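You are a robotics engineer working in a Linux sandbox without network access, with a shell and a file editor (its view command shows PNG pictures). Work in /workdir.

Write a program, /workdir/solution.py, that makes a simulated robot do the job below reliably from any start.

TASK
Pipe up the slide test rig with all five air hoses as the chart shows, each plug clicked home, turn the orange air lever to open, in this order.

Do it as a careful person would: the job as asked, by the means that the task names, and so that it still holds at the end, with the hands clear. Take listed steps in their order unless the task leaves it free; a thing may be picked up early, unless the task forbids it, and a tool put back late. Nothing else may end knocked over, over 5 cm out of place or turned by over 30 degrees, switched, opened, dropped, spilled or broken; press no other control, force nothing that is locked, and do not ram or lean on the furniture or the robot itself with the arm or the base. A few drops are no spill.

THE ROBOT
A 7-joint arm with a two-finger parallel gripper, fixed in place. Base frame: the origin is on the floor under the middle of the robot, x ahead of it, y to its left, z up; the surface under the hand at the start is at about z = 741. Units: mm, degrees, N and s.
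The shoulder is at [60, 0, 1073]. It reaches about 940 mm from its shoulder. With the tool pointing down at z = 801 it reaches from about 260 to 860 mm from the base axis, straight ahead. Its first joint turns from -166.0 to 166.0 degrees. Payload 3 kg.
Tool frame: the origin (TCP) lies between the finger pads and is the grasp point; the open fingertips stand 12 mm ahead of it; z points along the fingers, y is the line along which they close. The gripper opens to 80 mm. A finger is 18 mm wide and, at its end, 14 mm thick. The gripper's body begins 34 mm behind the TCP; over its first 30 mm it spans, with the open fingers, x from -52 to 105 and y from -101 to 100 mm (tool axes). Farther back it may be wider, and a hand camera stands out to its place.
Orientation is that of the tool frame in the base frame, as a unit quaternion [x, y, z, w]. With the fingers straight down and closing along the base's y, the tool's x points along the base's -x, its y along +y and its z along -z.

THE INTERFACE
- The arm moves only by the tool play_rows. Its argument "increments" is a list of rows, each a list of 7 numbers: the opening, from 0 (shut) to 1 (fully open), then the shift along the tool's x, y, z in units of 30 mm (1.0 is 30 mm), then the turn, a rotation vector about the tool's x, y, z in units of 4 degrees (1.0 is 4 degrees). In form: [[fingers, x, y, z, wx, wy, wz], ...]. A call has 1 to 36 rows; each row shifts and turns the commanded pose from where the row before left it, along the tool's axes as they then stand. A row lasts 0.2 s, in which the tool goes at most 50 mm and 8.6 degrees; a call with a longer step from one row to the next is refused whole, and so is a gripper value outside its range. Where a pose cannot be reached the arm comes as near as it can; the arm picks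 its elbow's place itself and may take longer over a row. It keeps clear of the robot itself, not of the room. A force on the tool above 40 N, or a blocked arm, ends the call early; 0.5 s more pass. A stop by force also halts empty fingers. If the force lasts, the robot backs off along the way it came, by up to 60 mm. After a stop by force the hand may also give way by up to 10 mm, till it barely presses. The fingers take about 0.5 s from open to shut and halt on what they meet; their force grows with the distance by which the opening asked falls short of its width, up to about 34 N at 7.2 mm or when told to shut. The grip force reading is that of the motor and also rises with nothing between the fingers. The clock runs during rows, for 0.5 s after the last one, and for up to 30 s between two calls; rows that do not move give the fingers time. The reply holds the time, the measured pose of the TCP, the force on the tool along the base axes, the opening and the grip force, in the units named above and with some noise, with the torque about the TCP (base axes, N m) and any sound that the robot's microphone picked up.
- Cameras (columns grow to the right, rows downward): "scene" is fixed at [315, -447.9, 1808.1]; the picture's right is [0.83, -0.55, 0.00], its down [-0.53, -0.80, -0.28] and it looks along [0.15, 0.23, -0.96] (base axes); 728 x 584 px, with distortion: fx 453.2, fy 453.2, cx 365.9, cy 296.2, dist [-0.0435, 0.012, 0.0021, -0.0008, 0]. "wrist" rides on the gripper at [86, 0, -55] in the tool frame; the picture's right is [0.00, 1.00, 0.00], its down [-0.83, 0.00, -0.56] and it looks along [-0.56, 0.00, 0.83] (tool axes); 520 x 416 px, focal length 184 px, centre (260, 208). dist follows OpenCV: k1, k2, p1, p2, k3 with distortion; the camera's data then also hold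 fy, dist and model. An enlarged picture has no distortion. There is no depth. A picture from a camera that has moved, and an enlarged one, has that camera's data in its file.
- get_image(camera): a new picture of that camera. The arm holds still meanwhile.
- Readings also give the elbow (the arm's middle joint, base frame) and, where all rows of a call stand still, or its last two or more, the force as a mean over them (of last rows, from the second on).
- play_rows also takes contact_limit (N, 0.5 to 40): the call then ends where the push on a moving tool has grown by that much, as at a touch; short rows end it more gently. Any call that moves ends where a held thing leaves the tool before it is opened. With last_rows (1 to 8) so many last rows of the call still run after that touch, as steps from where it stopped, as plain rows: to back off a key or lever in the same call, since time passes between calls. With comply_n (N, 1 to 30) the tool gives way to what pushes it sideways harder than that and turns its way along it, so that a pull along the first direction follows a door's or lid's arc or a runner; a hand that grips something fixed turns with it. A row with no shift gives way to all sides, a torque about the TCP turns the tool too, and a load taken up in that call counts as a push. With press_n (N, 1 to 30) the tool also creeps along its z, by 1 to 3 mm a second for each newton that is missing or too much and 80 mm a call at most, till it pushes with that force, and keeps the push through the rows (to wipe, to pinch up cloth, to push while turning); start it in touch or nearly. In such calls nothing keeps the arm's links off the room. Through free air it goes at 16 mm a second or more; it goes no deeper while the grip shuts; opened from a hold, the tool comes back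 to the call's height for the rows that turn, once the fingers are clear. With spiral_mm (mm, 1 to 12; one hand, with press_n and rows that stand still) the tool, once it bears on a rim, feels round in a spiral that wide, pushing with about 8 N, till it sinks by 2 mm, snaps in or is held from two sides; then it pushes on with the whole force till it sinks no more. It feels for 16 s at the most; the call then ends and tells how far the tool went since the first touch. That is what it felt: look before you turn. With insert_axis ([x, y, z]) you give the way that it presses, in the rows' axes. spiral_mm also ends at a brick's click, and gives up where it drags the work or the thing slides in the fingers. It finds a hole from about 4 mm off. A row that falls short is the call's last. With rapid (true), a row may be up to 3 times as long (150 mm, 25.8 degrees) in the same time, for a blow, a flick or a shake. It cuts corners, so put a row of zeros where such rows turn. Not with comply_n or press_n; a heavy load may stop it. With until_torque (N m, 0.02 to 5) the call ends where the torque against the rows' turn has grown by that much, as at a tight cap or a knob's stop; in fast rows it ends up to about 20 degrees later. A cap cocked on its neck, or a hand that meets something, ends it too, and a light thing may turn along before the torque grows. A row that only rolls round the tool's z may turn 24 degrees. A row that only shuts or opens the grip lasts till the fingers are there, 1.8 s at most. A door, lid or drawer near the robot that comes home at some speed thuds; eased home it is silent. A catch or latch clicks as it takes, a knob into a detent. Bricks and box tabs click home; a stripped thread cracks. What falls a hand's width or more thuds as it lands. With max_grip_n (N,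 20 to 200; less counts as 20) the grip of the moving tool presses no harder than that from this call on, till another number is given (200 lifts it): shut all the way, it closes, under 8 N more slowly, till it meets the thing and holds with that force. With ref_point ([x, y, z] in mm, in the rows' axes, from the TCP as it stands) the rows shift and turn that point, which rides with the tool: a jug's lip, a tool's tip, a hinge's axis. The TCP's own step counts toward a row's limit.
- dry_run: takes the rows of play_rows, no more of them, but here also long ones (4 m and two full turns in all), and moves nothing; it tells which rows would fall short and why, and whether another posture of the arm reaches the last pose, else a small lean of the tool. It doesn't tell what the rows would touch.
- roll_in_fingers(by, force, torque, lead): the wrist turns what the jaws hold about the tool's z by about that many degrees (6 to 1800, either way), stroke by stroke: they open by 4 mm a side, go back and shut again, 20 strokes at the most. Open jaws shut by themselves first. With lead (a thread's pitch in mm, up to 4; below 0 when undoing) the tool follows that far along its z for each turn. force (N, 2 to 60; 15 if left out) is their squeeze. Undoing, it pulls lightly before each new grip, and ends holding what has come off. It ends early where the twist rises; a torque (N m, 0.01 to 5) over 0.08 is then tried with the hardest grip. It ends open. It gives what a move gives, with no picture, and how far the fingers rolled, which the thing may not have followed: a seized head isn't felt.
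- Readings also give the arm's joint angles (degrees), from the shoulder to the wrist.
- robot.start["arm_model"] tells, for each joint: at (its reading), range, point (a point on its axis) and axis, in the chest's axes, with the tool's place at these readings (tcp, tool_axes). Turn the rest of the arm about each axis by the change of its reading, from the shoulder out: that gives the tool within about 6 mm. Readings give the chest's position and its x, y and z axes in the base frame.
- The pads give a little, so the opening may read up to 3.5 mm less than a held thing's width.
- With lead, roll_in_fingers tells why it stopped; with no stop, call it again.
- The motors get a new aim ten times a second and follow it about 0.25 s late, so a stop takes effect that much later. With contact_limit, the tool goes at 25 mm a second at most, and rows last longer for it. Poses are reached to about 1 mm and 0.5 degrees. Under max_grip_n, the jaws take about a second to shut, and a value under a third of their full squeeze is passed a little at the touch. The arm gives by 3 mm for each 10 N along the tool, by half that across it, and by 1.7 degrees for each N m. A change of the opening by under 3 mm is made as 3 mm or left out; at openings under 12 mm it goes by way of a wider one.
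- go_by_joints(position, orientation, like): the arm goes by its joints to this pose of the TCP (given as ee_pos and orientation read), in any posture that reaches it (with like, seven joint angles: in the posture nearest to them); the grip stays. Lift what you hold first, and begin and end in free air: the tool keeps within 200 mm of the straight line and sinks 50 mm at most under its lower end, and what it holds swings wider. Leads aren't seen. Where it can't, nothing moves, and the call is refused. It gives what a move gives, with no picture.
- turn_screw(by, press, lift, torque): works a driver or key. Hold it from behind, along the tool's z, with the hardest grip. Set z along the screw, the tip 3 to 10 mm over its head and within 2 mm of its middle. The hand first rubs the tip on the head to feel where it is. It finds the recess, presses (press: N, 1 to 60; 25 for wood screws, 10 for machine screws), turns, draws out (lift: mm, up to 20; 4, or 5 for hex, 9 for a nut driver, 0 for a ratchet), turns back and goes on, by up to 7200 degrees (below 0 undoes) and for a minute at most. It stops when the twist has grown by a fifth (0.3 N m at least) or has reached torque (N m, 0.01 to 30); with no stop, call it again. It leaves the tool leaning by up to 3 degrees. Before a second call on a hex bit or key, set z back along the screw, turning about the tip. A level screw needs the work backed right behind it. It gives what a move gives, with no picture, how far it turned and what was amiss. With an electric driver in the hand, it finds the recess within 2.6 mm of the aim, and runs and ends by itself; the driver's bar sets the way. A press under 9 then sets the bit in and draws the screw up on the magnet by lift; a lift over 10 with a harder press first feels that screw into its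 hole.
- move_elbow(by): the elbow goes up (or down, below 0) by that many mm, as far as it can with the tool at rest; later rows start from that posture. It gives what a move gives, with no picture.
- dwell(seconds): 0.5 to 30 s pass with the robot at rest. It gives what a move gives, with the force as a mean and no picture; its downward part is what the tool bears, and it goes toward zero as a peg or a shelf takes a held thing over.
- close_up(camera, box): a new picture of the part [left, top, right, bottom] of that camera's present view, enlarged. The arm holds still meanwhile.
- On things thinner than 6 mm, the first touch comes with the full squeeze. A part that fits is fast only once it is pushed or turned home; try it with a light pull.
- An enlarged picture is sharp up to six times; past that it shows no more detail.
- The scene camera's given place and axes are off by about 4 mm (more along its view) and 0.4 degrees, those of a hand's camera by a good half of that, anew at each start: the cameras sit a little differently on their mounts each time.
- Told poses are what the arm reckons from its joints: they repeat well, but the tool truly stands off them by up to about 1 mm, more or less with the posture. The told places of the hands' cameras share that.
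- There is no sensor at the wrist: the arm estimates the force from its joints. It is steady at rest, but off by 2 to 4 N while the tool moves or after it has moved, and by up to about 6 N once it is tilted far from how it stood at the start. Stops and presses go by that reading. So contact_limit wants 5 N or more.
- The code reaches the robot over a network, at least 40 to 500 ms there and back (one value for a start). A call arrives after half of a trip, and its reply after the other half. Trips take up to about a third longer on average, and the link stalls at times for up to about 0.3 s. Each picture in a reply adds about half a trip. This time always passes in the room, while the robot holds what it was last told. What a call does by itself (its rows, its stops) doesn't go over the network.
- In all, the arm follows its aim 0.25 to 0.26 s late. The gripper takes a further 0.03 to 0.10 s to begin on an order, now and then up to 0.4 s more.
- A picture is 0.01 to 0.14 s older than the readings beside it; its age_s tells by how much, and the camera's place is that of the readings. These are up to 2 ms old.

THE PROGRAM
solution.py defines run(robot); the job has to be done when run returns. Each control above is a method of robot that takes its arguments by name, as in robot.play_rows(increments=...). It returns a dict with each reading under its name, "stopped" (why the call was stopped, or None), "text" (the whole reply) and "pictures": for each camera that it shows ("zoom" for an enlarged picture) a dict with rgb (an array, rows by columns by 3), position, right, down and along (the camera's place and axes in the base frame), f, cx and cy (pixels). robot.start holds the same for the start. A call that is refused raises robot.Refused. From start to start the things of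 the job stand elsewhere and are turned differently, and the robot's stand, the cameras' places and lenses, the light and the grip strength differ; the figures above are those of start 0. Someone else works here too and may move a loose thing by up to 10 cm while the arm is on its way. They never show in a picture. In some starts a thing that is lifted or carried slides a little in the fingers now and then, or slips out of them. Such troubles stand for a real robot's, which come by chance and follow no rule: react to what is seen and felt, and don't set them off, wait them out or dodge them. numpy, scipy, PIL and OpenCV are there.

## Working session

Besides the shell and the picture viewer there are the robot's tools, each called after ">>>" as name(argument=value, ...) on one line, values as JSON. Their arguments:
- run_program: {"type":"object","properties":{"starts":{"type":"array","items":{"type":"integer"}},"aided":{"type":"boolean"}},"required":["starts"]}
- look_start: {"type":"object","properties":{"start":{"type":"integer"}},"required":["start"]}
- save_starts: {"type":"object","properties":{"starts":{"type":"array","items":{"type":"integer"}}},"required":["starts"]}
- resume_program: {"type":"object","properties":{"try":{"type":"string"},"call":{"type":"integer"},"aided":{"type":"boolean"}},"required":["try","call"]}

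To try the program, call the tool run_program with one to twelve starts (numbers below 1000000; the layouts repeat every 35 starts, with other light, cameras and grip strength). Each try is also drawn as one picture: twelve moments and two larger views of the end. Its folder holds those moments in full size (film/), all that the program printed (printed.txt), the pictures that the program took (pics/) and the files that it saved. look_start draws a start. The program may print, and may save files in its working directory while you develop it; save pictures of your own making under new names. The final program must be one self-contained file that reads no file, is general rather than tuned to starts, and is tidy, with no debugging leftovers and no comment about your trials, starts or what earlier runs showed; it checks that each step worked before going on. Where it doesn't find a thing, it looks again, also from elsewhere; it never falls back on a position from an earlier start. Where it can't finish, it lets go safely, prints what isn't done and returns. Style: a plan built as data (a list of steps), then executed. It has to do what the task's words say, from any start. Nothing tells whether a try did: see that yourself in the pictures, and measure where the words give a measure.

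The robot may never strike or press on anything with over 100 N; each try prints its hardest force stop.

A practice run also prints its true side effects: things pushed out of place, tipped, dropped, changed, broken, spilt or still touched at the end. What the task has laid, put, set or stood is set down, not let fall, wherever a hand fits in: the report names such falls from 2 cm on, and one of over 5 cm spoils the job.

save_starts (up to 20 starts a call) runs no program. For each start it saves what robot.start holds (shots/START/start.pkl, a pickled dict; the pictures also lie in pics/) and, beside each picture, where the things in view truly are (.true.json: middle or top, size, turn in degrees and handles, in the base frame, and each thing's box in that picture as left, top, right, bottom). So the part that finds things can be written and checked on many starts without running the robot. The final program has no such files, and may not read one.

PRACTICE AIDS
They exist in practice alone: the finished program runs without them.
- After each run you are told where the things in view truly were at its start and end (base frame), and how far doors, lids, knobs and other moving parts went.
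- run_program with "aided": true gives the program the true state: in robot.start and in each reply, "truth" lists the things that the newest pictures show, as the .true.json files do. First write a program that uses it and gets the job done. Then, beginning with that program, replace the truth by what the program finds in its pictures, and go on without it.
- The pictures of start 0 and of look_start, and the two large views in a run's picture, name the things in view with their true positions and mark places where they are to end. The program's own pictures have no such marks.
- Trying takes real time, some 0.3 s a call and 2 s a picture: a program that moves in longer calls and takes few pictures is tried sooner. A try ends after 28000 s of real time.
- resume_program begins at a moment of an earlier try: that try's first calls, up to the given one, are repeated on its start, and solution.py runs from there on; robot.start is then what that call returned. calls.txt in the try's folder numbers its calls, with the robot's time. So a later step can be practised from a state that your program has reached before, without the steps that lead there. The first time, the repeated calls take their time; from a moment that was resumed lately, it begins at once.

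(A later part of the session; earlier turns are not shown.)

>>> run_program(starts=[5000,5001,5002,5003,5004,5005,5006,5007,5008,5009,5010,5011])

```text
start 5000: the program ran to its end; ended at 767 s after 399 calls; force stops 1, the hardest at 40 N; side effects: none; picture: runs/052_start5000/film.png
truly, at the start (base frame, mm): red air hose middle [385.0, 108.0, 743.0]; red hose plug middle [511.0, -17.0, 747.0], turned -127.0 degrees; red hose plug middle [539.0, 19.0, 748.0], turned -127.0 degrees; yellow air hose middle [325.0, 432.0, 745.0]; yellow hose plug middle [372.0, 304.0, 748.0], turned -152.0 degrees; yellow hose plug middle [410.0, 323.0, 748.0], turned -153.0 degrees; blue air hose middle [312.0, 511.0, 745.0]; blue hose plug middle [365.0, 423.0, 749.0], turned -134.0 degrees; blue hose plug middle [398.0, 453.0, 748.0], turned -136.0 degrees; yellow air hose middle [613.0, 168.0, 744.0]; yellow hose plug middle [548.0, 258.0, 748.0], turned 65.0 degrees; yellow hose plug middle [567.0, 298.0, 748.0], turned 65.0 degrees; blue air hose middle [755.0, 99.0, 744.0]; blue hose plug middle [654.0, 117.0, 748.0], turned 68.0 degrees; blue hose plug middle [670.0, 158.0, 748.0], turned 68.0 degrees; orange air lever middle [412.0, 558.0, 836.0], turned to 0.0 degrees (shut 0.0, open 90.0)
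truly, at the end (base frame, mm): red air hose middle [384.0, 319.0, 755.0]; red hose plug middle [606.0, 309.0, 782.0], turned -45.0 degrees; red hose plug middle [358.0, 556.0, 782.0], turned -45.0 degrees; yellow air hose middle [406.0, 374.0, 756.0]; yellow hose plug middle [581.0, 334.0, 782.0], turned -45.0 degrees; yellow hose plug middle [429.0, 485.0, 782.0], turned -45.0 degrees; blue air hose middle [445.0, 337.0, 766.0]; blue hose plug middle [556.0, 358.0, 782.0], turned -45.0 degrees; blue hose plug middle [486.0, 429.0, 783.0], turned -43.0 degrees; yellow air hose middle [645.0, 135.0, 770.0]; yellow hose plug middle [631.0, 284.0, 782.0], turned -44.0 degrees; yellow hose plug middle [783.0, 132.0, 782.0], turned -45.0 degrees; blue air hose middle [664.0, 151.0, 773.0]; blue hose plug middle [655.0, 259.0, 782.0], turned -45.0 degrees; blue hose plug middle [726.0, 188.0, 782.0], turned -43.0 degrees; orange air lever middle [360.0, 558.0, 836.0], turned to 90.0 degrees (shut 0.0, open 90.0)
truly, parts that move: orange air lever turns from 0 (shut) to 90 (open) degrees: 0 at the start, 0 to 90 on the way, 90 at the end
All five hoses are plugged in and the air lever is open.

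start 5001: the program ran to its end; ended at 511 s after 320 calls; force stops 1, the hardest at 40 N; side effects: none; picture: runs/052_start5001/film.png
truly, at the start (base frame, mm): red air hose middle [392.0, 322.0, 744.0]; red hose plug middle [506.0, 185.0, 748.0], turned -133.0 degrees; red hose plug middle [536.0, 217.0, 748.0], turned -133.0 degrees; yellow air hose middle [400.0, 521.0, 744.0]; yellow hose plug middle [392.0, 384.0, 748.0], turned -174.0 degrees; yellow hose plug middle [436.0, 388.0, 748.0], turned -174.0 degrees; blue air hose middle [502.0, 457.0, 745.0]; blue hose plug middle [521.0, 355.0, 748.0], turned -158.0 degrees; blue hose plug middle [562.0, 372.0, 748.0], turned -158.0 degrees; yellow air hose middle [685.0, 181.0, 745.0]; yellow hose plug middle [626.0, 306.0, 748.0], turned 22.0 degrees; yellow hose plug middle [668.0, 317.0, 748.0], turned 16.0 degrees; blue air hose middle [691.0, 102.0, 745.0]; blue hose plug middle [603.0, 162.0, 748.0], turned 44.0 degrees; blue hose plug middle [625.0, 169.0, 749.0], turned 63.0 degrees; orange air lever middle [483.0, 629.0, 836.0], turned to 0.0 degrees (shut 0.0, open 90.0)
truly, at the end (base frame, mm): red air hose middle [451.0, 409.0, 753.0]; red hose plug middle [677.0, 379.0, 782.0], turned -45.0 degrees; red hose plug middle [429.0, 627.0, 782.0], turned -45.0 degrees; yellow air hose middle [483.0, 410.0, 756.0]; yellow hose plug middle [652.0, 404.0, 782.0], turned -46.0 degrees; yellow hose plug middle [500.0, 556.0, 782.0], turned -45.0 degrees; blue air hose middle [536.0, 395.0, 766.0]; blue hose plug middle [627.0, 429.0, 782.0], turned 131.0 degrees; blue hose plug middle [556.0, 500.0, 782.0], turned -45.0 degrees; yellow air hose middle [730.0, 212.0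, 761.0]; yellow hose plug middle [701.0, 355.0, 782.0], turned -45.0 degrees; yellow hose plug middle [853.0, 202.0, 783.0], turned -45.0 degrees; blue air hose middle [720.0, 216.0, 760.0]; blue hose plug middle [726.0, 330.0, 783.0], turned -45.0 degrees; blue hose plug middle [797.0, 259.0, 782.0], turned -45.0 degrees; orange air lever middle [431.0, 629.0, 836.0], turned to 90.0 degrees (shut 0.0, open 90.0)
truly, parts that move: orange air lever turns from 0 (shut) to 90 (open) degrees: 0 at the start, 0 to 90 on the way, 90 at the end
All five hoses are plugged in and the air lever is open.

start 5002: the program ran to its end; ended at 440 s after 286 calls; force stops 0; side effects: none; picture: runs/052_start5002/film.png
truly, at the start (base frame, mm): red air hose middle [473.0, 171.0, 744.0]; red hose plug middle [560.0, 33.0, 748.0], turned -165.0 degrees; red hose plug middle [603.0, 44.0, 748.0], turned -165.0 degrees; yellow air hose middle [492.0, 366.0, 744.0]; yellow hose plug middle [556.0, 243.0, 748.0], turned -143.0 degrees; yellow hose plug middle [592.0, 270.0, 748.0], turned -143.0 degrees; blue air hose middle [398.0, 513.0, 745.0]; blue hose plug middle [418.0, 411.0, 748.0], turned -157.0 degrees; blue hose plug middle [458.0, 428.0, 749.0], turned -157.0 degrees; yellow air hose middle [662.0, 50.0, 744.0]; yellow hose plug middle [602.0, 175.0, 748.0], turned 16.0 degrees; yellow hose plug middle [644.0, 187.0, 748.0], turned 16.0 degrees; blue air hose middle [798.0, 36.0, 745.0]; blue hose plug middle [725.0, 109.0, 748.0], turned 33.0 degrees; blue hose plug middle [762.0, 133.0, 748.0], turned 33.0 degrees; orange air lever middle [483.0, 558.0, 836.0], turned to 0.0 degrees (shut 0.0, open 90.0)
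truly, at the end (base frame, mm): red air hose middle [460.0, 337.0, 752.0]; red hose plug middle [677.0, 309.0, 782.0], turned -45.0 degrees; red hose plug middle [429.0, 556.0, 782.0], turned -45.0 degrees; yellow air hose middle [494.0, 394.0, 760.0]; yellow hose plug middle [651.0, 334.0, 783.0], turned -46.0 degrees; yellow hose plug middle [500.0, 485.0, 783.0], turned -45.0 degrees; blue air hose middle [510.0, 347.0, 763.0]; blue hose plug middle [627.0, 358.0, 782.0], turned -45.0 degrees; blue hose plug middle [556.0, 429.0, 783.0], turned -44.0 degrees; yellow air hose middle [692.0, 132.0, 755.0]; yellow hose plug middle [701.0, 284.0, 782.0], turned -45.0 degrees; yellow hose plug middle [853.0, 132.0, 782.0], turned -45.0 degrees; blue air hose middle [693.0, 158.0, 762.0]; blue hose plug middle [726.0, 259.0, 782.0], turned -45.0 degrees; blue hose plug middle [797.0, 188.0, 783.0], turned -45.0 degrees; orange air lever middle [431.0, 558.0, 836.0], turned to 90.0 degrees (shut 0.0, open 90.0)
truly, parts that move: orange air lever turns from 0 (shut) to 90 (open) degrees: 0 at the start, 0 to 90 on the way, 90 at the end
All five hoses are plugged in and the air lever is open.

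start 5003: the program ran to its end; ended at 474 s after 294 calls; force stops 0; side effects: none; picture: runs/052_start5003/film.png
truly, at the start (base frame, mm): red air hose middle [312.0, 265.0, 744.0]; red hose plug middle [447.0, 150.0, 748.0], turned -123.0 degrees; red hose plug middle [472.0, 186.0, 748.0], turned -123.0 degrees; yellow air hose middle [211.0, 464.0, 744.0]; yellow hose plug middle [292.0, 352.0, 748.0], turned -135.0 degrees; yellow hose plug middle [323.0, 383.0, 748.0], turned -135.0 degrees; blue air hose middle [424.0, 429.0, 744.0]; blue hose plug middle [440.0, 327.0, 748.0], turned -159.0 degrees; blue hose plug middle [482.0, 342.0, 748.0], turned -159.0 degrees; yellow air hose middle [606.0, 126.0, 744.0]; yellow hose plug middle [552.0, 216.0, 748.0], turned 67.0 degrees; yellow hose plug middle [569.0, 257.0, 748.0], turned 67.0 degrees; blue air hose middle [704.0, 96.0, 744.0]; blue hose plug middle [610.0, 139.0, 749.0], turned 53.0 degrees; blue hose plug middle [637.0, 174.0, 748.0], turned 53.0 degrees; orange air lever middle [412.0, 558.0, 836.0], turned to 0.0 degrees (shut 0.0, open 90.0)
truly, at the end (base frame, mm): red air hose middle [379.0, 336.0, 754.0]; red hose plug middle [606.0, 309.0, 783.0], turned -45.0 degrees; red hose plug middle [358.0, 556.0, 782.0], turned -45.0 degrees; yellow air hose middle [404.0, 344.0, 757.0]; yellow hose plug middle [581.0, 334.0, 782.0], turned -45.0 degrees; yellow hose plug middle [429.0, 485.0, 782.0], turned -45.0 degrees; blue air hose middle [449.0, 329.0, 766.0]; blue hose plug middle [556.0, 358.0, 783.0], turned -44.0 degrees; blue hose plug middle [486.0, 429.0, 782.0], turned -44.0 degrees; yellow air hose middle [629.0, 182.0, 762.0]; yellow hose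 plug middle [630.0, 284.0, 782.0], turned -45.0 degrees; yellow hose plug middle [783.0, 131.0, 782.0], turned -42.0 degrees; blue air hose middle [641.0, 224.0, 788.0]; blue hose plug middle [655.0, 258.0, 782.0], turned 133.0 degrees; blue hose plug middle [725.0, 189.0, 782.0], turned -48.0 degrees; orange air lever middle [360.0, 558.0, 836.0], turned to 90.0 degrees (shut 0.0, open 90.0)
truly, parts that move: orange air lever turns from 0 (shut) to 90 (open) degrees: 0 at the start, 0 to 90 on the way, 90 at the end
connect blue B2 SHUT B: the blue plug is not where it was expected
All five hoses are plugged in and the air lever is open.

start 5004: the program ran to its end; ended at 753 s after 496 calls; force stops 0; side effects: none; picture: runs/052_start5004/film.png
truly, at the start (base frame, mm): red air hose middle [402.0, 185.0, 744.0]; red hose plug middle [534.0, 65.0, 748.0], turned -125.0 degrees; red hose plug middle [559.0, 101.0, 748.0], turned -125.0 degrees; yellow air hose middle [452.0, 324.0, 744.0]; yellow hose plug middle [559.0, 236.0, 748.0], turned -120.0 degrees; yellow hose plug middle [581.0, 274.0, 748.0], turned -120.0 degrees; blue air hose middle [415.0, 467.0, 745.0]; blue hose plug middle [490.0, 395.0, 748.0], turned -122.0 degrees; blue hose plug middle [513.0, 433.0, 747.0], turned -123.0 degrees; yellow air hose middle [687.0, 112.0, 744.0]; yellow hose plug middle [632.0, 200.0, 748.0], turned 69.0 degrees; yellow hose plug middle [648.0, 241.0, 748.0], turned 69.0 degrees; blue air hose middle [790.0, 106.0, 744.0]; blue hose plug middle [690.0, 131.0, 749.0], turned 64.0 degrees; blue hose plug middle [709.0, 170.0, 748.0], turned 64.0 degrees; orange air lever middle [483.0, 558.0, 836.0], turned to 0.0 degrees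 (shut 0.0, open 90.0)
truly, at the end (base frame, mm): red air hose middle [444.0, 336.0, 754.0]; red hose plug middle [676.0, 309.0, 783.0], turned -45.0 degrees; red hose plug middle [429.0, 556.0, 782.0], turned -45.0 degrees; yellow air hose middle [496.0, 340.0, 756.0]; yellow hose plug middle [652.0, 334.0, 782.0], turned -45.0 degrees; yellow hose plug middle [500.0, 486.0, 782.0], turned -45.0 degrees; blue air hose middle [522.0, 332.0, 764.0]; blue hose plug middle [627.0, 358.0, 783.0], turned -44.0 degrees; blue hose plug middle [556.0, 429.0, 782.0], turned -45.0 degrees; yellow air hose middle [689.0, 128.0, 756.0]; yellow hose plug middle [701.0, 284.0, 782.0], turned -45.0 degrees; yellow hose plug middle [853.0, 132.0, 782.0], turned -45.0 degrees; blue air hose middle [720.0, 151.0, 766.0]; blue hose plug middle [726.0, 259.0, 782.0], turned -43.0 degrees; blue hose plug middle [797.0, 188.0, 782.0], turned 134.0 degrees; orange air lever middle [431.0, 558.0, 836.0], turned to 90.0 degrees (shut 0.0, open 90.0)
truly, parts that move: orange air lever turns from 0 (shut) to 90 (open) degrees: 0 at the start, 0 to 90 on the way, 90 at the end
A hose hangs on a finger; laying it off.
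A hose hangs on a finger; laying it off.
connect blue A2 SHUT A: the jaws are not cleanly on the blue hose
All five hoses are plugged in and the air lever is open.

start 5005: the program ran to its end; ended at 457 s after 252 calls; force stops 0; side effects: none; picture: runs/052_start5005/film.png
truly, at the start (base frame, mm): red air hose middle [273.0, -316.0, 725.0]; red hose plug middle [312.0, -485.0, 748.0], turned -155.0 degrees; red hose plug middle [354.0, -469.0, 748.0], turned -159.0 degrees; yellow air hose middle [383.0, 83.0, 744.0]; yellow hose plug middle [415.0, -51.0, 748.0], turned -157.0 degrees; yellow hose plug middle [455.0, -35.0, 748.0], turned -157.0 degrees; blue air hose middle [548.0, 109.0, 744.0]; blue hose plug middle [505.0, 14.0, 748.0], turned 167.0 degrees; blue hose plug middle [548.0, 5.0, 748.0], turned 167.0 degrees; yellow air hose middle [477.0, -522.0, 745.0]; yellow hose plug middle [434.0, -391.0, 748.0], turned 9.0 degrees; yellow hose plug middle [477.0, -384.0, 748.0], turned 9.0 degrees; blue air hose middle [523.0, -586.0, 745.0]; blue hose plug middle [486.0, -490.0, 748.0], turned 8.0 degrees; blue hose plug middle [529.0, -484.0, 748.0], turned 8.0 degrees; orange air lever middle [636.0, 4.0, 836.0], turned to 0.0 degrees (shut 0.0, open 90.0)
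truly, at the end (base frame, mm): red air hose middle [449.0, -153.0, 754.0]; red hose plug middle [597.0, -310.0, 783.0], turned -91.0 degrees; red hose plug middle [597.0, 40.0, 782.0], turned -88.0 degrees; yellow air hose middle [473.0, -158.0, 758.0]; yellow hose plug middle [596.0, -275.0, 783.0], turned -91.0 degrees; yellow hose plug middle [597.0, -60.0, 782.0], turned -90.0 degrees; blue air hose middle [509.0, -184.0, 772.0]; blue hose plug middle [597.0, -240.0, 782.0], turned 95.0 degrees; blue hose plug middle [596.0, -140.0, 783.0], turned -93.0 degrees; yellow air hose middle [491.0, -454.0, 760.0]; yellow hose plug middle [597.0, -345.0, 782.0], turned -90.0 degrees; yellow hose plug middle [597.0, -560.0, 782.0], turned -90.0 degrees; blue air hose middle [501.0, -435.0, 765.0]; blue hose plug middle [597.0, -380.0, 782.0], turned -90.0 degrees; blue hose plug middle [596.0, -480.0, 783.0], turned -91.0 degrees; orange air lever middle [600.0, 40.0, 836.0], turned to 90.0 degrees (shut 0.0, open 90.0)
truly, parts that move: orange air lever turns from 0 (shut) to 90 (open) degrees: 0 at the start, 0 to 90 on the way, 90 at the end
All five hoses are plugged in and the air lever is open.

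start 5006: the program ran to its end; ended at 544 s after 344 calls; force stops 0; side effects: none; picture: runs/052_start5006/film.png
truly, at the start (base frame, mm): red air hose middle [369.0, -241.0, 744.0]; red hose plug middle [351.0, -418.0, 748.0], turned -179.0 degrees; red hose plug middle [395.0, -416.0, 748.0], turned -179.0 degrees; yellow air hose middle [396.0, -42.0, 744.0]; yellow hose plug middle [432.0, -171.0, 748.0], turned -170.0 degrees; yellow hose plug middle [448.0, -169.0, 748.0], turned -162.0 degrees; blue air hose middle [488.0, 151.0, 744.0]; blue hose plug middle [501.0, 48.0, 748.0], turned -161.0 degrees; blue hose plug middle [542.0, 62.0, 748.0], turned -161.0 degrees; yellow air hose middle [468.0, -459.0, 744.0]; yellow hose plug middle [413.0, -333.0, 748.0], turned 13.0 degrees; yellow hose plug middle [454.0, -323.0, 748.0], turned 10.0 degrees; blue air hose middle [522.0, -488.0, 747.0]; blue hose plug middle [534.0, -387.0, 748.0], turned -17.0 degrees; blue hose plug middle [577.0, -399.0, 746.0], turned -23.0 degrees; orange air lever middle [636.0, 54.0, 836.0], turned to 0.0 degrees (shut 0.0, open 90.0)
truly, at the end (base frame, mm): red air hose middle [473.0, -117.0, 760.0]; red hose plug middle [597.0, -260.0, 782.0], turned -90.0 degrees; red hose plug middle [597.0, 90.0, 782.0], turned -90.0 degrees; yellow air hose middle [482.0, -93.0, 758.0]; yellow hose plug middle [597.0, -225.0, 782.0], turned -90.0 degrees; yellow hose plug middle [597.0, -10.0, 782.0], turned -90.0 degrees; blue air hose middle [512.0, -111.0, 769.0]; blue hose plug middle [596.0, -190.0, 783.0], turned -89.0 degrees; blue hose plug middle [597.0, -90.0, 782.0], turned -90.0 degrees; yellow air hose middle [514.0, -396.0, 757.0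]; yellow hose plug middle [597.0, -295.0, 782.0], turned -90.0 degrees; yellow hose plug middle [597.0, -510.0, 782.0], turned -90.0 degrees; blue air hose middle [502.0, -378.0, 766.0]; blue hose plug middle [597.0, -330.0, 782.0], turned -92.0 degrees; blue hose plug middle [597.0, -430.0, 782.0], turned -90.0 degrees; orange air lever middle [600.0, 90.0, 836.0], turned to 90.0 degrees (shut 0.0, open 90.0)
truly, parts that move: orange air lever turns from 0 (shut) to 90 (open) degrees: 0 at the start, 0 to 90 on the way, 90 at the end
connect yellow A4 OPEN A: there is no room for the jaws
connect yellow A4 OPEN A: the jaws are not cleanly on the yellow hose
connect yellow A4 OPEN A: the jaws are not cleanly on the yellow hose
All five hoses are plugged in and the air lever is open.

start 5007: the program ran to its end; ended at 481 s after 325 calls; force stops 0; side effects: none; picture: runs/052_start5007/film.png
truly, at the start (base frame, mm): red air hose middle [481.0, 242.0, 744.0]; red hose plug middle [576.0, 114.0, 748.0], turned -164.0 degrees; red hose plug middle [619.0, 126.0, 748.0], turned -164.0 degrees; yellow air hose middle [393.0, 408.0, 744.0]; yellow hose plug middle [520.0, 356.0, 748.0], turned -103.0 degrees; yellow hose plug middle [530.0, 398.0, 748.0], turned -103.0 degrees; blue air hose middle [351.0, 551.0, 745.0]; blue hose plug middle [431.0, 485.0, 748.0], turned -117.0 degrees; blue hose plug middle [451.0, 524.0, 748.0], turned -117.0 degrees; yellow air hose middle [649.0, 202.0, 744.0]; yellow hose plug middle [577.0, 322.0, 748.0], turned 14.0 degrees; yellow hose plug middle [619.0, 332.0, 748.0], turned 14.0 degrees; blue air hose middle [760.0, 202.0, 745.0]; blue hose plug middle [663.0, 238.0, 748.0], turned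 57.0 degrees; blue hose plug middle [687.0, 275.0, 748.0], turned 57.0 degrees; orange air lever middle [447.0, 664.0, 836.0], turned to 0.0 degrees (shut 0.0, open 90.0)
truly, at the end (base frame, mm): red air hose middle [429.0, 432.0, 751.0]; red hose plug middle [641.0, 415.0, 782.0], turned -45.0 degrees; red hose plug middle [394.0, 662.0, 782.0], turned -45.0 degrees; yellow air hose middle [459.0, 432.0, 756.0]; yellow hose plug middle [616.0, 440.0, 782.0], turned -45.0 degrees; yellow hose plug middle [464.0, 592.0, 782.0], turned -45.0 degrees; blue air hose middle [501.0, 446.0, 765.0]; blue hose plug middle [521.0, 535.0, 782.0], turned 138.0 degrees; blue hose plug middle [592.0, 464.0, 782.0], turned 130.0 degrees; yellow air hose middle [667.0, 244.0, 755.0]; yellow hose plug middle [666.0, 390.0, 782.0], turned -45.0 degrees; yellow hose plug middle [818.0, 238.0, 782.0], turned -45.0 degrees; blue air hose middle [725.0, 296.0, 774.0]; blue hose plug middle [691.0, 365.0, 782.0], turned 135.0 degrees; blue hose plug middle [761.0, 295.0, 783.0], turned 136.0 degrees; orange air lever middle [396.0, 664.0, 836.0], turned to 90.0 degrees (shut 0.0, open 90.0)
truly, parts that move: orange air lever turns from 0 (shut) to 90 (open) degrees: 0 at the start, 0 to 90 on the way, 90 at the end
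A hose hangs on a finger; laying it off.
A hose hangs on a finger; laying it off.
All five hoses are plugged in and the air lever is open.

start 5008: the program ran to its end; ended at 536 s after 329 calls; force stops 0; side effects: none; picture: runs/052_start5008/film.png
truly, at the start (base frame, mm): red air hose middle [294.0, 281.0, 744.0]; red hose plug middle [383.0, 151.0, 748.0], turned -167.0 degrees; red hose plug middle [426.0, 160.0, 748.0], turned -167.0 degrees; yellow air hose middle [252.0, 409.0, 744.0]; yellow hose plug middle [368.0, 334.0, 748.0], turned -114.0 degrees; yellow hose plug middle [385.0, 374.0, 748.0], turned -114.0 degrees; blue air hose middle [239.0, 594.0, 744.0]; blue hose plug middle [299.0, 509.0, 748.0], turned -133.0 degrees; blue hose plug middle [328.0, 541.0, 748.0], turned -132.0 degrees; yellow air hose middle [548.0, 123.0, 744.0]; yellow hose plug middle [457.0, 227.0, 748.0], turned 32.0 degrees; yellow hose plug middle [495.0, 250.0, 748.0], turned 32.0 degrees; blue air hose middle [669.0, 73.0, 745.0]; blue hose plug middle [626.0, 166.0, 748.0], turned 12.0 degrees; blue hose plug middle [668.0, 176.0, 748.0], turned 12.0 degrees; orange air lever middle [377.0, 594.0, 836.0], turned to 0.0 degrees (shut 0.0, open 90.0)
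truly, at the end (base frame, mm): red air hose middle [357.0, 360.0, 754.0]; red hose plug middle [570.0, 344.0, 782.0], turned -45.0 degrees; red hose plug middle [323.0, 592.0, 782.0], turned -45.0 degrees; yellow air hose middle [380.0, 363.0, 757.0]; yellow hose plug middle [546.0, 369.0, 782.0], turned -45.0 degrees; yellow hose plug middle [394.0, 521.0, 782.0], turned -45.0 degrees; blue air hose middle [490.0, 390.0, 782.0]; blue hose plug middle [521.0, 394.0, 782.0], turned -45.0 degrees; blue hose plug middle [450.0, 464.0, 782.0], turned 135.0 degrees; yellow air hose middle [594.0, 166.0, 757.0]; yellow hose plug middle [595.0, 319.0, 783.0], turned -45.0 degrees; yellow hose plug middle [747.0, 167.0, 782.0], turned -45.0 degrees; blue air hose middle [583.0, 200.0, 764.0]; blue hose plug middle [620.0, 295.0, 782.0], turned -45.0 degrees; blue hose plug middle [691.0, 224.0, 782.0], turned -45.0 degrees; orange air lever middle [325.0, 594.0, 836.0], turned to 90.0 degrees (shut 0.0, open 90.0)
truly, parts that move: orange air lever turns from 0 (shut) to 90 (open) degrees: 0 at the start, 0 to 90 on the way, 90 at the end
All five hoses are plugged in and the air lever is open.

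start 5009: the program ran to its end; ended at 475 s after 307 calls; force stops 0; side effects: none; picture: runs/052_start5009/film.png
truly, at the start (base frame, mm): red air hose middle [385.0, 340.0, 744.0]; red hose plug middle [481.0, 190.0, 748.0], turned -140.0 degrees; red hose plug middle [515.0, 218.0, 748.0], turned -140.0 degrees; yellow air hose middle [245.0, 461.0, 745.0]; yellow hose plug middle [327.0, 351.0, 748.0], turned -134.0 degrees; yellow hose plug middle [357.0, 382.0, 748.0], turned -134.0 degrees; blue air hose middle [415.0, 428.0, 745.0]; blue hose plug middle [499.0, 368.0, 748.0], turned -114.0 degrees; blue hose plug middle [516.0, 408.0, 748.0], turned -114.0 degrees; yellow air hose middle [643.0, 220.0, 745.0]; yellow hose plug middle [549.0, 317.0, 748.0], turned 36.0 degrees; yellow hose plug middle [584.0, 342.0, 748.0], turned 36.0 degrees; blue air hose middle [723.0, 105.0, 744.0]; blue hose plug middle [647.0, 175.0, 748.0], turned 35.0 degrees; blue hose plug middle [682.0, 200.0, 748.0], turned 35.0 degrees; orange air lever middle [447.0, 594.0, 836.0], turned to 0.0 degrees (shut 0.0, open 90.0)
truly, at the end (base frame, mm): red air hose middle [445.0, 389.0, 765.0]; red hose plug middle [641.0, 344.0, 783.0], turned -45.0 degrees; red hose plug middle [394.0, 592.0, 782.0], turned -45.0 degrees; yellow air hose middle [439.0, 389.0, 762.0]; yellow hose plug middle [616.0, 369.0, 782.0], turned -46.0 degrees; yellow hose plug middle [464.0, 521.0, 782.0], turned -45.0 degrees; blue air hose middle [485.0, 363.0, 763.0]; blue hose plug middle [592.0, 393.0, 782.0], turned -45.0 degrees; blue hose plug middle [521.0, 464.0, 782.0], turned -45.0 degrees; yellow air hose middle [702.0, 176.0, 759.0]; yellow hose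 plug middle [666.0, 319.0, 782.0], turned -45.0 degrees; yellow hose plug middle [818.0, 167.0, 782.0], turned -44.0 degrees; blue air hose middle [658.0, 244.0, 767.0]; blue hose plug middle [691.0, 295.0, 783.0], turned -45.0 degrees; blue hose plug middle [761.0, 224.0, 783.0], turned -46.0 degrees; orange air lever middle [396.0, 594.0, 836.0], turned to 90.0 degrees (shut 0.0, open 90.0)
truly, parts that move: orange air lever turns from 0 (shut) to 90 (open) degrees: 0 at the start, 0 to 90 on the way, 90 at the end
All five hoses are plugged in and the air lever is open.

start 5010: the program ran to its end; ended at 425 s after 281 calls; force stops 0; side effects: none; picture: runs/052_start5010/film.png
truly, at the start (base frame, mm): red air hose middle [424.0, 277.0, 745.0]; red hose plug middle [496.0, 112.0, 748.0], turned -144.0 degrees; red hose plug middle [531.0, 139.0, 748.0], turned -145.0 degrees; yellow air hose middle [404.0, 404.0, 746.0]; yellow hose plug middle [496.0, 299.0, 748.0], turned -126.0 degrees; yellow hose plug middle [520.0, 333.0, 748.0], turned -126.0 degrees; blue air hose middle [330.0, 534.0, 744.0]; blue hose plug middle [399.0, 456.0, 748.0], turned -127.0 degrees; blue hose plug middle [425.0, 491.0, 748.0], turned -127.0 degrees; yellow air hose middle [764.0, 89.0, 748.0]; yellow hose plug middle [640.0, 141.0, 748.0], turned 60.0 degrees; yellow hose plug middle [662.0, 179.0, 748.0], turned 60.0 degrees; blue air hose middle [788.0, 38.0, 745.0]; blue hose plug middle [733.0, 125.0, 748.0], turned 19.0 degrees; blue hose plug middle [774.0, 140.0, 748.0], turned 19.0 degrees; orange air lever middle [483.0, 558.0, 836.0], turned to 0.0 degrees (shut 0.0, open 90.0)
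truly, at the end (base frame, mm): red air hose middle [448.0, 383.0, 757.0]; red hose plug middle [676.0, 309.0, 783.0], turned -46.0 degrees; red hose plug middle [429.0, 556.0, 782.0], turned -45.0 degrees; yellow air hose middle [478.0, 356.0, 755.0]; yellow hose plug middle [652.0, 334.0, 782.0], turned -45.0 degrees; yellow hose plug middle [500.0, 485.0, 782.0], turned -44.0 degrees; blue air hose middle [536.0, 341.0, 776.0]; blue hose plug middle [627.0, 358.0, 782.0], turned 136.0 degrees; blue hose plug middle [556.0, 429.0, 782.0], turned -45.0 degrees; yellow air hose middle [711.0, 129.0, 759.0]; yellow hose plug middle [701.0, 284.0, 782.0], turned -45.0 degrees; yellow hose plug middle [853.0, 132.0, 782.0], turned -45.0 degrees; blue air hose middle [718.0, 143.0, 763.0]; blue hose plug middle [726.0, 259.0, 782.0], turned -45.0 degrees; blue hose plug middle [797.0, 189.0, 782.0], turned -46.0 degrees; orange air lever middle [431.0, 558.0, 836.0], turned to 90.0 degrees (shut 0.0, open 90.0)
truly, parts that move: orange air lever turns from 0 (shut) to 90 (open) degrees: 0 at the start, 0 to 90 on the way, 90 at the end
All five hoses are plugged in and the air lever is open.

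start 5011: the program ran to its end; ended at 689 s after 359 calls; force stops 0; side effects: none; picture: runs/052_start5011/film.png
truly, at the start (base frame, mm): red air hose middle [288.0, -57.0, 739.0]; red hose plug middle [324.0, -231.0, 748.0], turned -159.0 degrees; red hose plug middle [365.0, -215.0, 748.0], turned -159.0 degrees; yellow air hose middle [390.0, 15.0, 744.0]; yellow hose plug middle [441.0, -113.0, 748.0], turned -149.0 degrees; yellow hose plug middle [479.0, -90.0, 748.0], turned -149.0 degrees; blue air hose middle [482.0, 107.0, 745.0]; blue hose plug middle [474.0, 4.0, 748.0], turned -172.0 degrees; blue hose plug middle [518.0, 10.0, 748.0], turned -172.0 degrees; yellow air hose middle [473.0, -380.0, 744.0]; yellow hose plug middle [456.0, -243.0, 748.0], turned -2.0 degrees; yellow hose plug middle [500.0, -244.0, 748.0], turned -2.0 degrees; blue air hose middle [526.0, -474.0, 745.0]; blue hose plug middle [510.0, -372.0, 748.0], turned -4.0 degrees; blue hose plug middle [554.0, -375.0, 748.0], turned -4.0 degrees; orange air lever middle [636.0, 104.0, 836.0], turned to 0.0 degrees (shut 0.0, open 90.0)
truly, at the end (base frame, mm): red air hose middle [445.0, -40.0, 756.0]; red hose plug middle [596.0, -210.0, 783.0], turned -93.0 degrees; red hose plug middle [597.0, 140.0, 782.0], turned -90.0 degrees; yellow air hose middle [475.0, -62.0, 756.0]; yellow hose plug middle [597.0, -175.0, 782.0], turned -90.0 degrees; yellow hose plug middle [597.0, 40.0, 782.0], turned -90.0 degrees; blue air hose middle [522.0, -65.0, 766.0]; blue hose plug middle [597.0, -40.0, 782.0], turned -93.0 degrees; blue hose plug middle [597.0, -140.0, 782.0], turned -85.0 degrees; yellow air hose middle [511.0, -369.0, 759.0];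 yellow hose plug middle [596.0, -245.0, 783.0], turned -90.0 degrees; yellow hose plug middle [597.0, -460.0, 782.0], turned -90.0 degrees; blue air hose middle [504.0, -345.0, 765.0]; blue hose plug middle [597.0, -380.0, 782.0], turned -90.0 degrees; blue hose plug middle [596.0, -280.0, 783.0], turned -89.0 degrees; orange air lever middle [600.0, 140.0, 836.0], turned to 90.0 degrees (shut 0.0, open 90.0)
truly, parts that move: orange air lever turns from 0 (shut) to 90 (open) degrees: 0 at the start, 0 to 90 on the way, 90 at the end
connect blue B2 SHUT B: the jaws are not cleanly on the blue hose
connect blue B2 SHUT B: the jaws are not cleanly on the blue hose
All five hoses are plugged in and the air lever is open.
```

```bash
cd /workdir && cmp solution.py tmp/final_v10.py && echo same && wc -l solution.py && ls runs | tail -14 && ls runs/052_start5004 && grep -n "open(\|pickle\|truth" solution.py | head
```

```text
same
1691 solution.py
051_start276
051_start279
052_start5000
052_start5001
052_start5002
052_start5003
052_start5004
052_start5005
052_start5006
052_start5007
052_start5008
052_start5009
052_start5010
052_start5011
calls.txt
film
film.png
pics
printed.txt
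solution.py
```

View /workdir/runs/052_start5004/film.png

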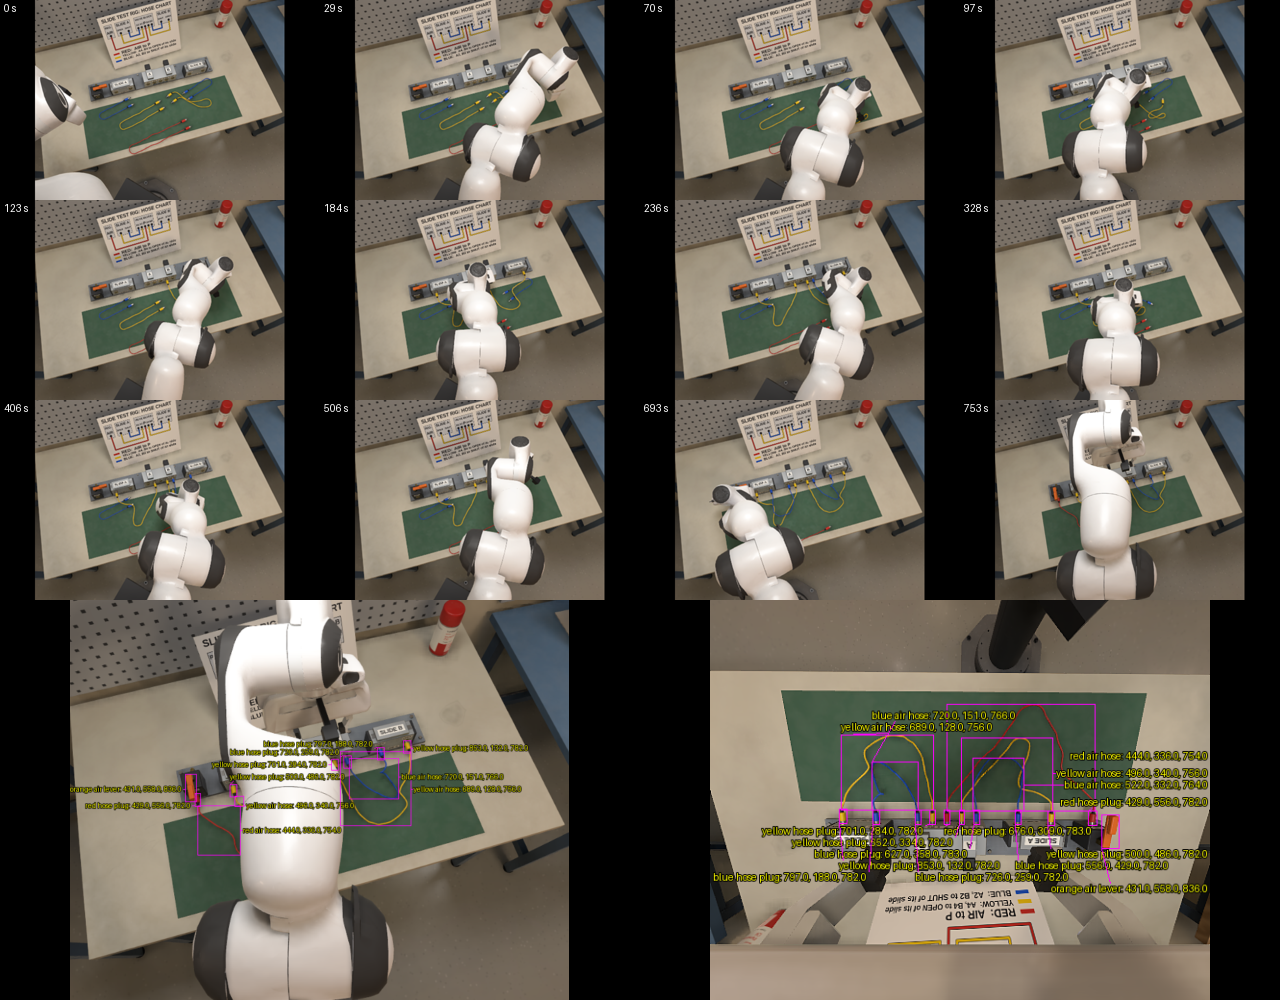

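```bash
cd /workdir && for s in 5000 5001; do echo == $s; head -c 600 runs/052_start$s/calls.txt; echo; grep -n -i "force\|stop" runs/052_start$s/calls.txt | head -12 | cut -c1-220; cat runs/052_start$s/printed.txt | head -30; done
```

```text
== 5000
1 3.2 s go_by_joints
2 3.6 s get_image
3 7.0 s play_rows
4 7.5 s close_up
5 9.2 s play_rows
6 9.6 s close_up
7 12.0 s play_rows
8 12.4 s close_up
9 15.6 s play_rows
10 16.1 s close_up
11 18.7 s play_rows
12 19.1 s close_up
13 22.7 s play_rows
14 23.1 s close_up
15 26.2 s play_rows
16 26.6 s close_up
17 27.3 s close_up
18 33.5 s play_rows
19 33.9 s close_up
20 35.9 s play_rows
21 36.3 s close_up
22 37.0 s dry_run
23 39.5 s play_rows
24 42.3 s play_rows
25 43.4 s play_rows
26 44.7 s play_rows
27 51.3 s play_rows
28 53.4 s play_rows
29 54.7 s play_rows
30 56.1 s play_rows
31 56.5 s close_up
32 58
All five hoses are plugged in and the air lever is open.
== 5001
1 3.9 s go_by_joints
2 4.0 s get_image
3 7.1 s play_rows
4 7.2 s close_up
5 8.5 s play_rows
6 8.7 s close_up
7 10.6 s play_rows
8 10.8 s close_up
9 13.6 s play_rows
10 13.7 s close_up
11 15.9 s play_rows
12 16.0 s close_up
13 19.0 s play_rows
14 19.2 s close_up
15 21.8 s play_rows
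16 21.9 s close_up
17 22.1 s close_up
18 26.7 s play_rows
19 26.9 s close_up
20 27.4 s dry_run
21 29.4 s play_rows
22 31.5 s play_rows
23 32.5 s play_rows
24 39.3 s play_rows
25 39.5 s close_up
26 43.7 s play_rows
27 45.7 s play_rows
28 46.8 s play_rows
29 47.8 s play_rows
30 47.9 s close_up
31 49.5 s play_rows
32 52
All five hoses are plugged in and the air lever is open.
```

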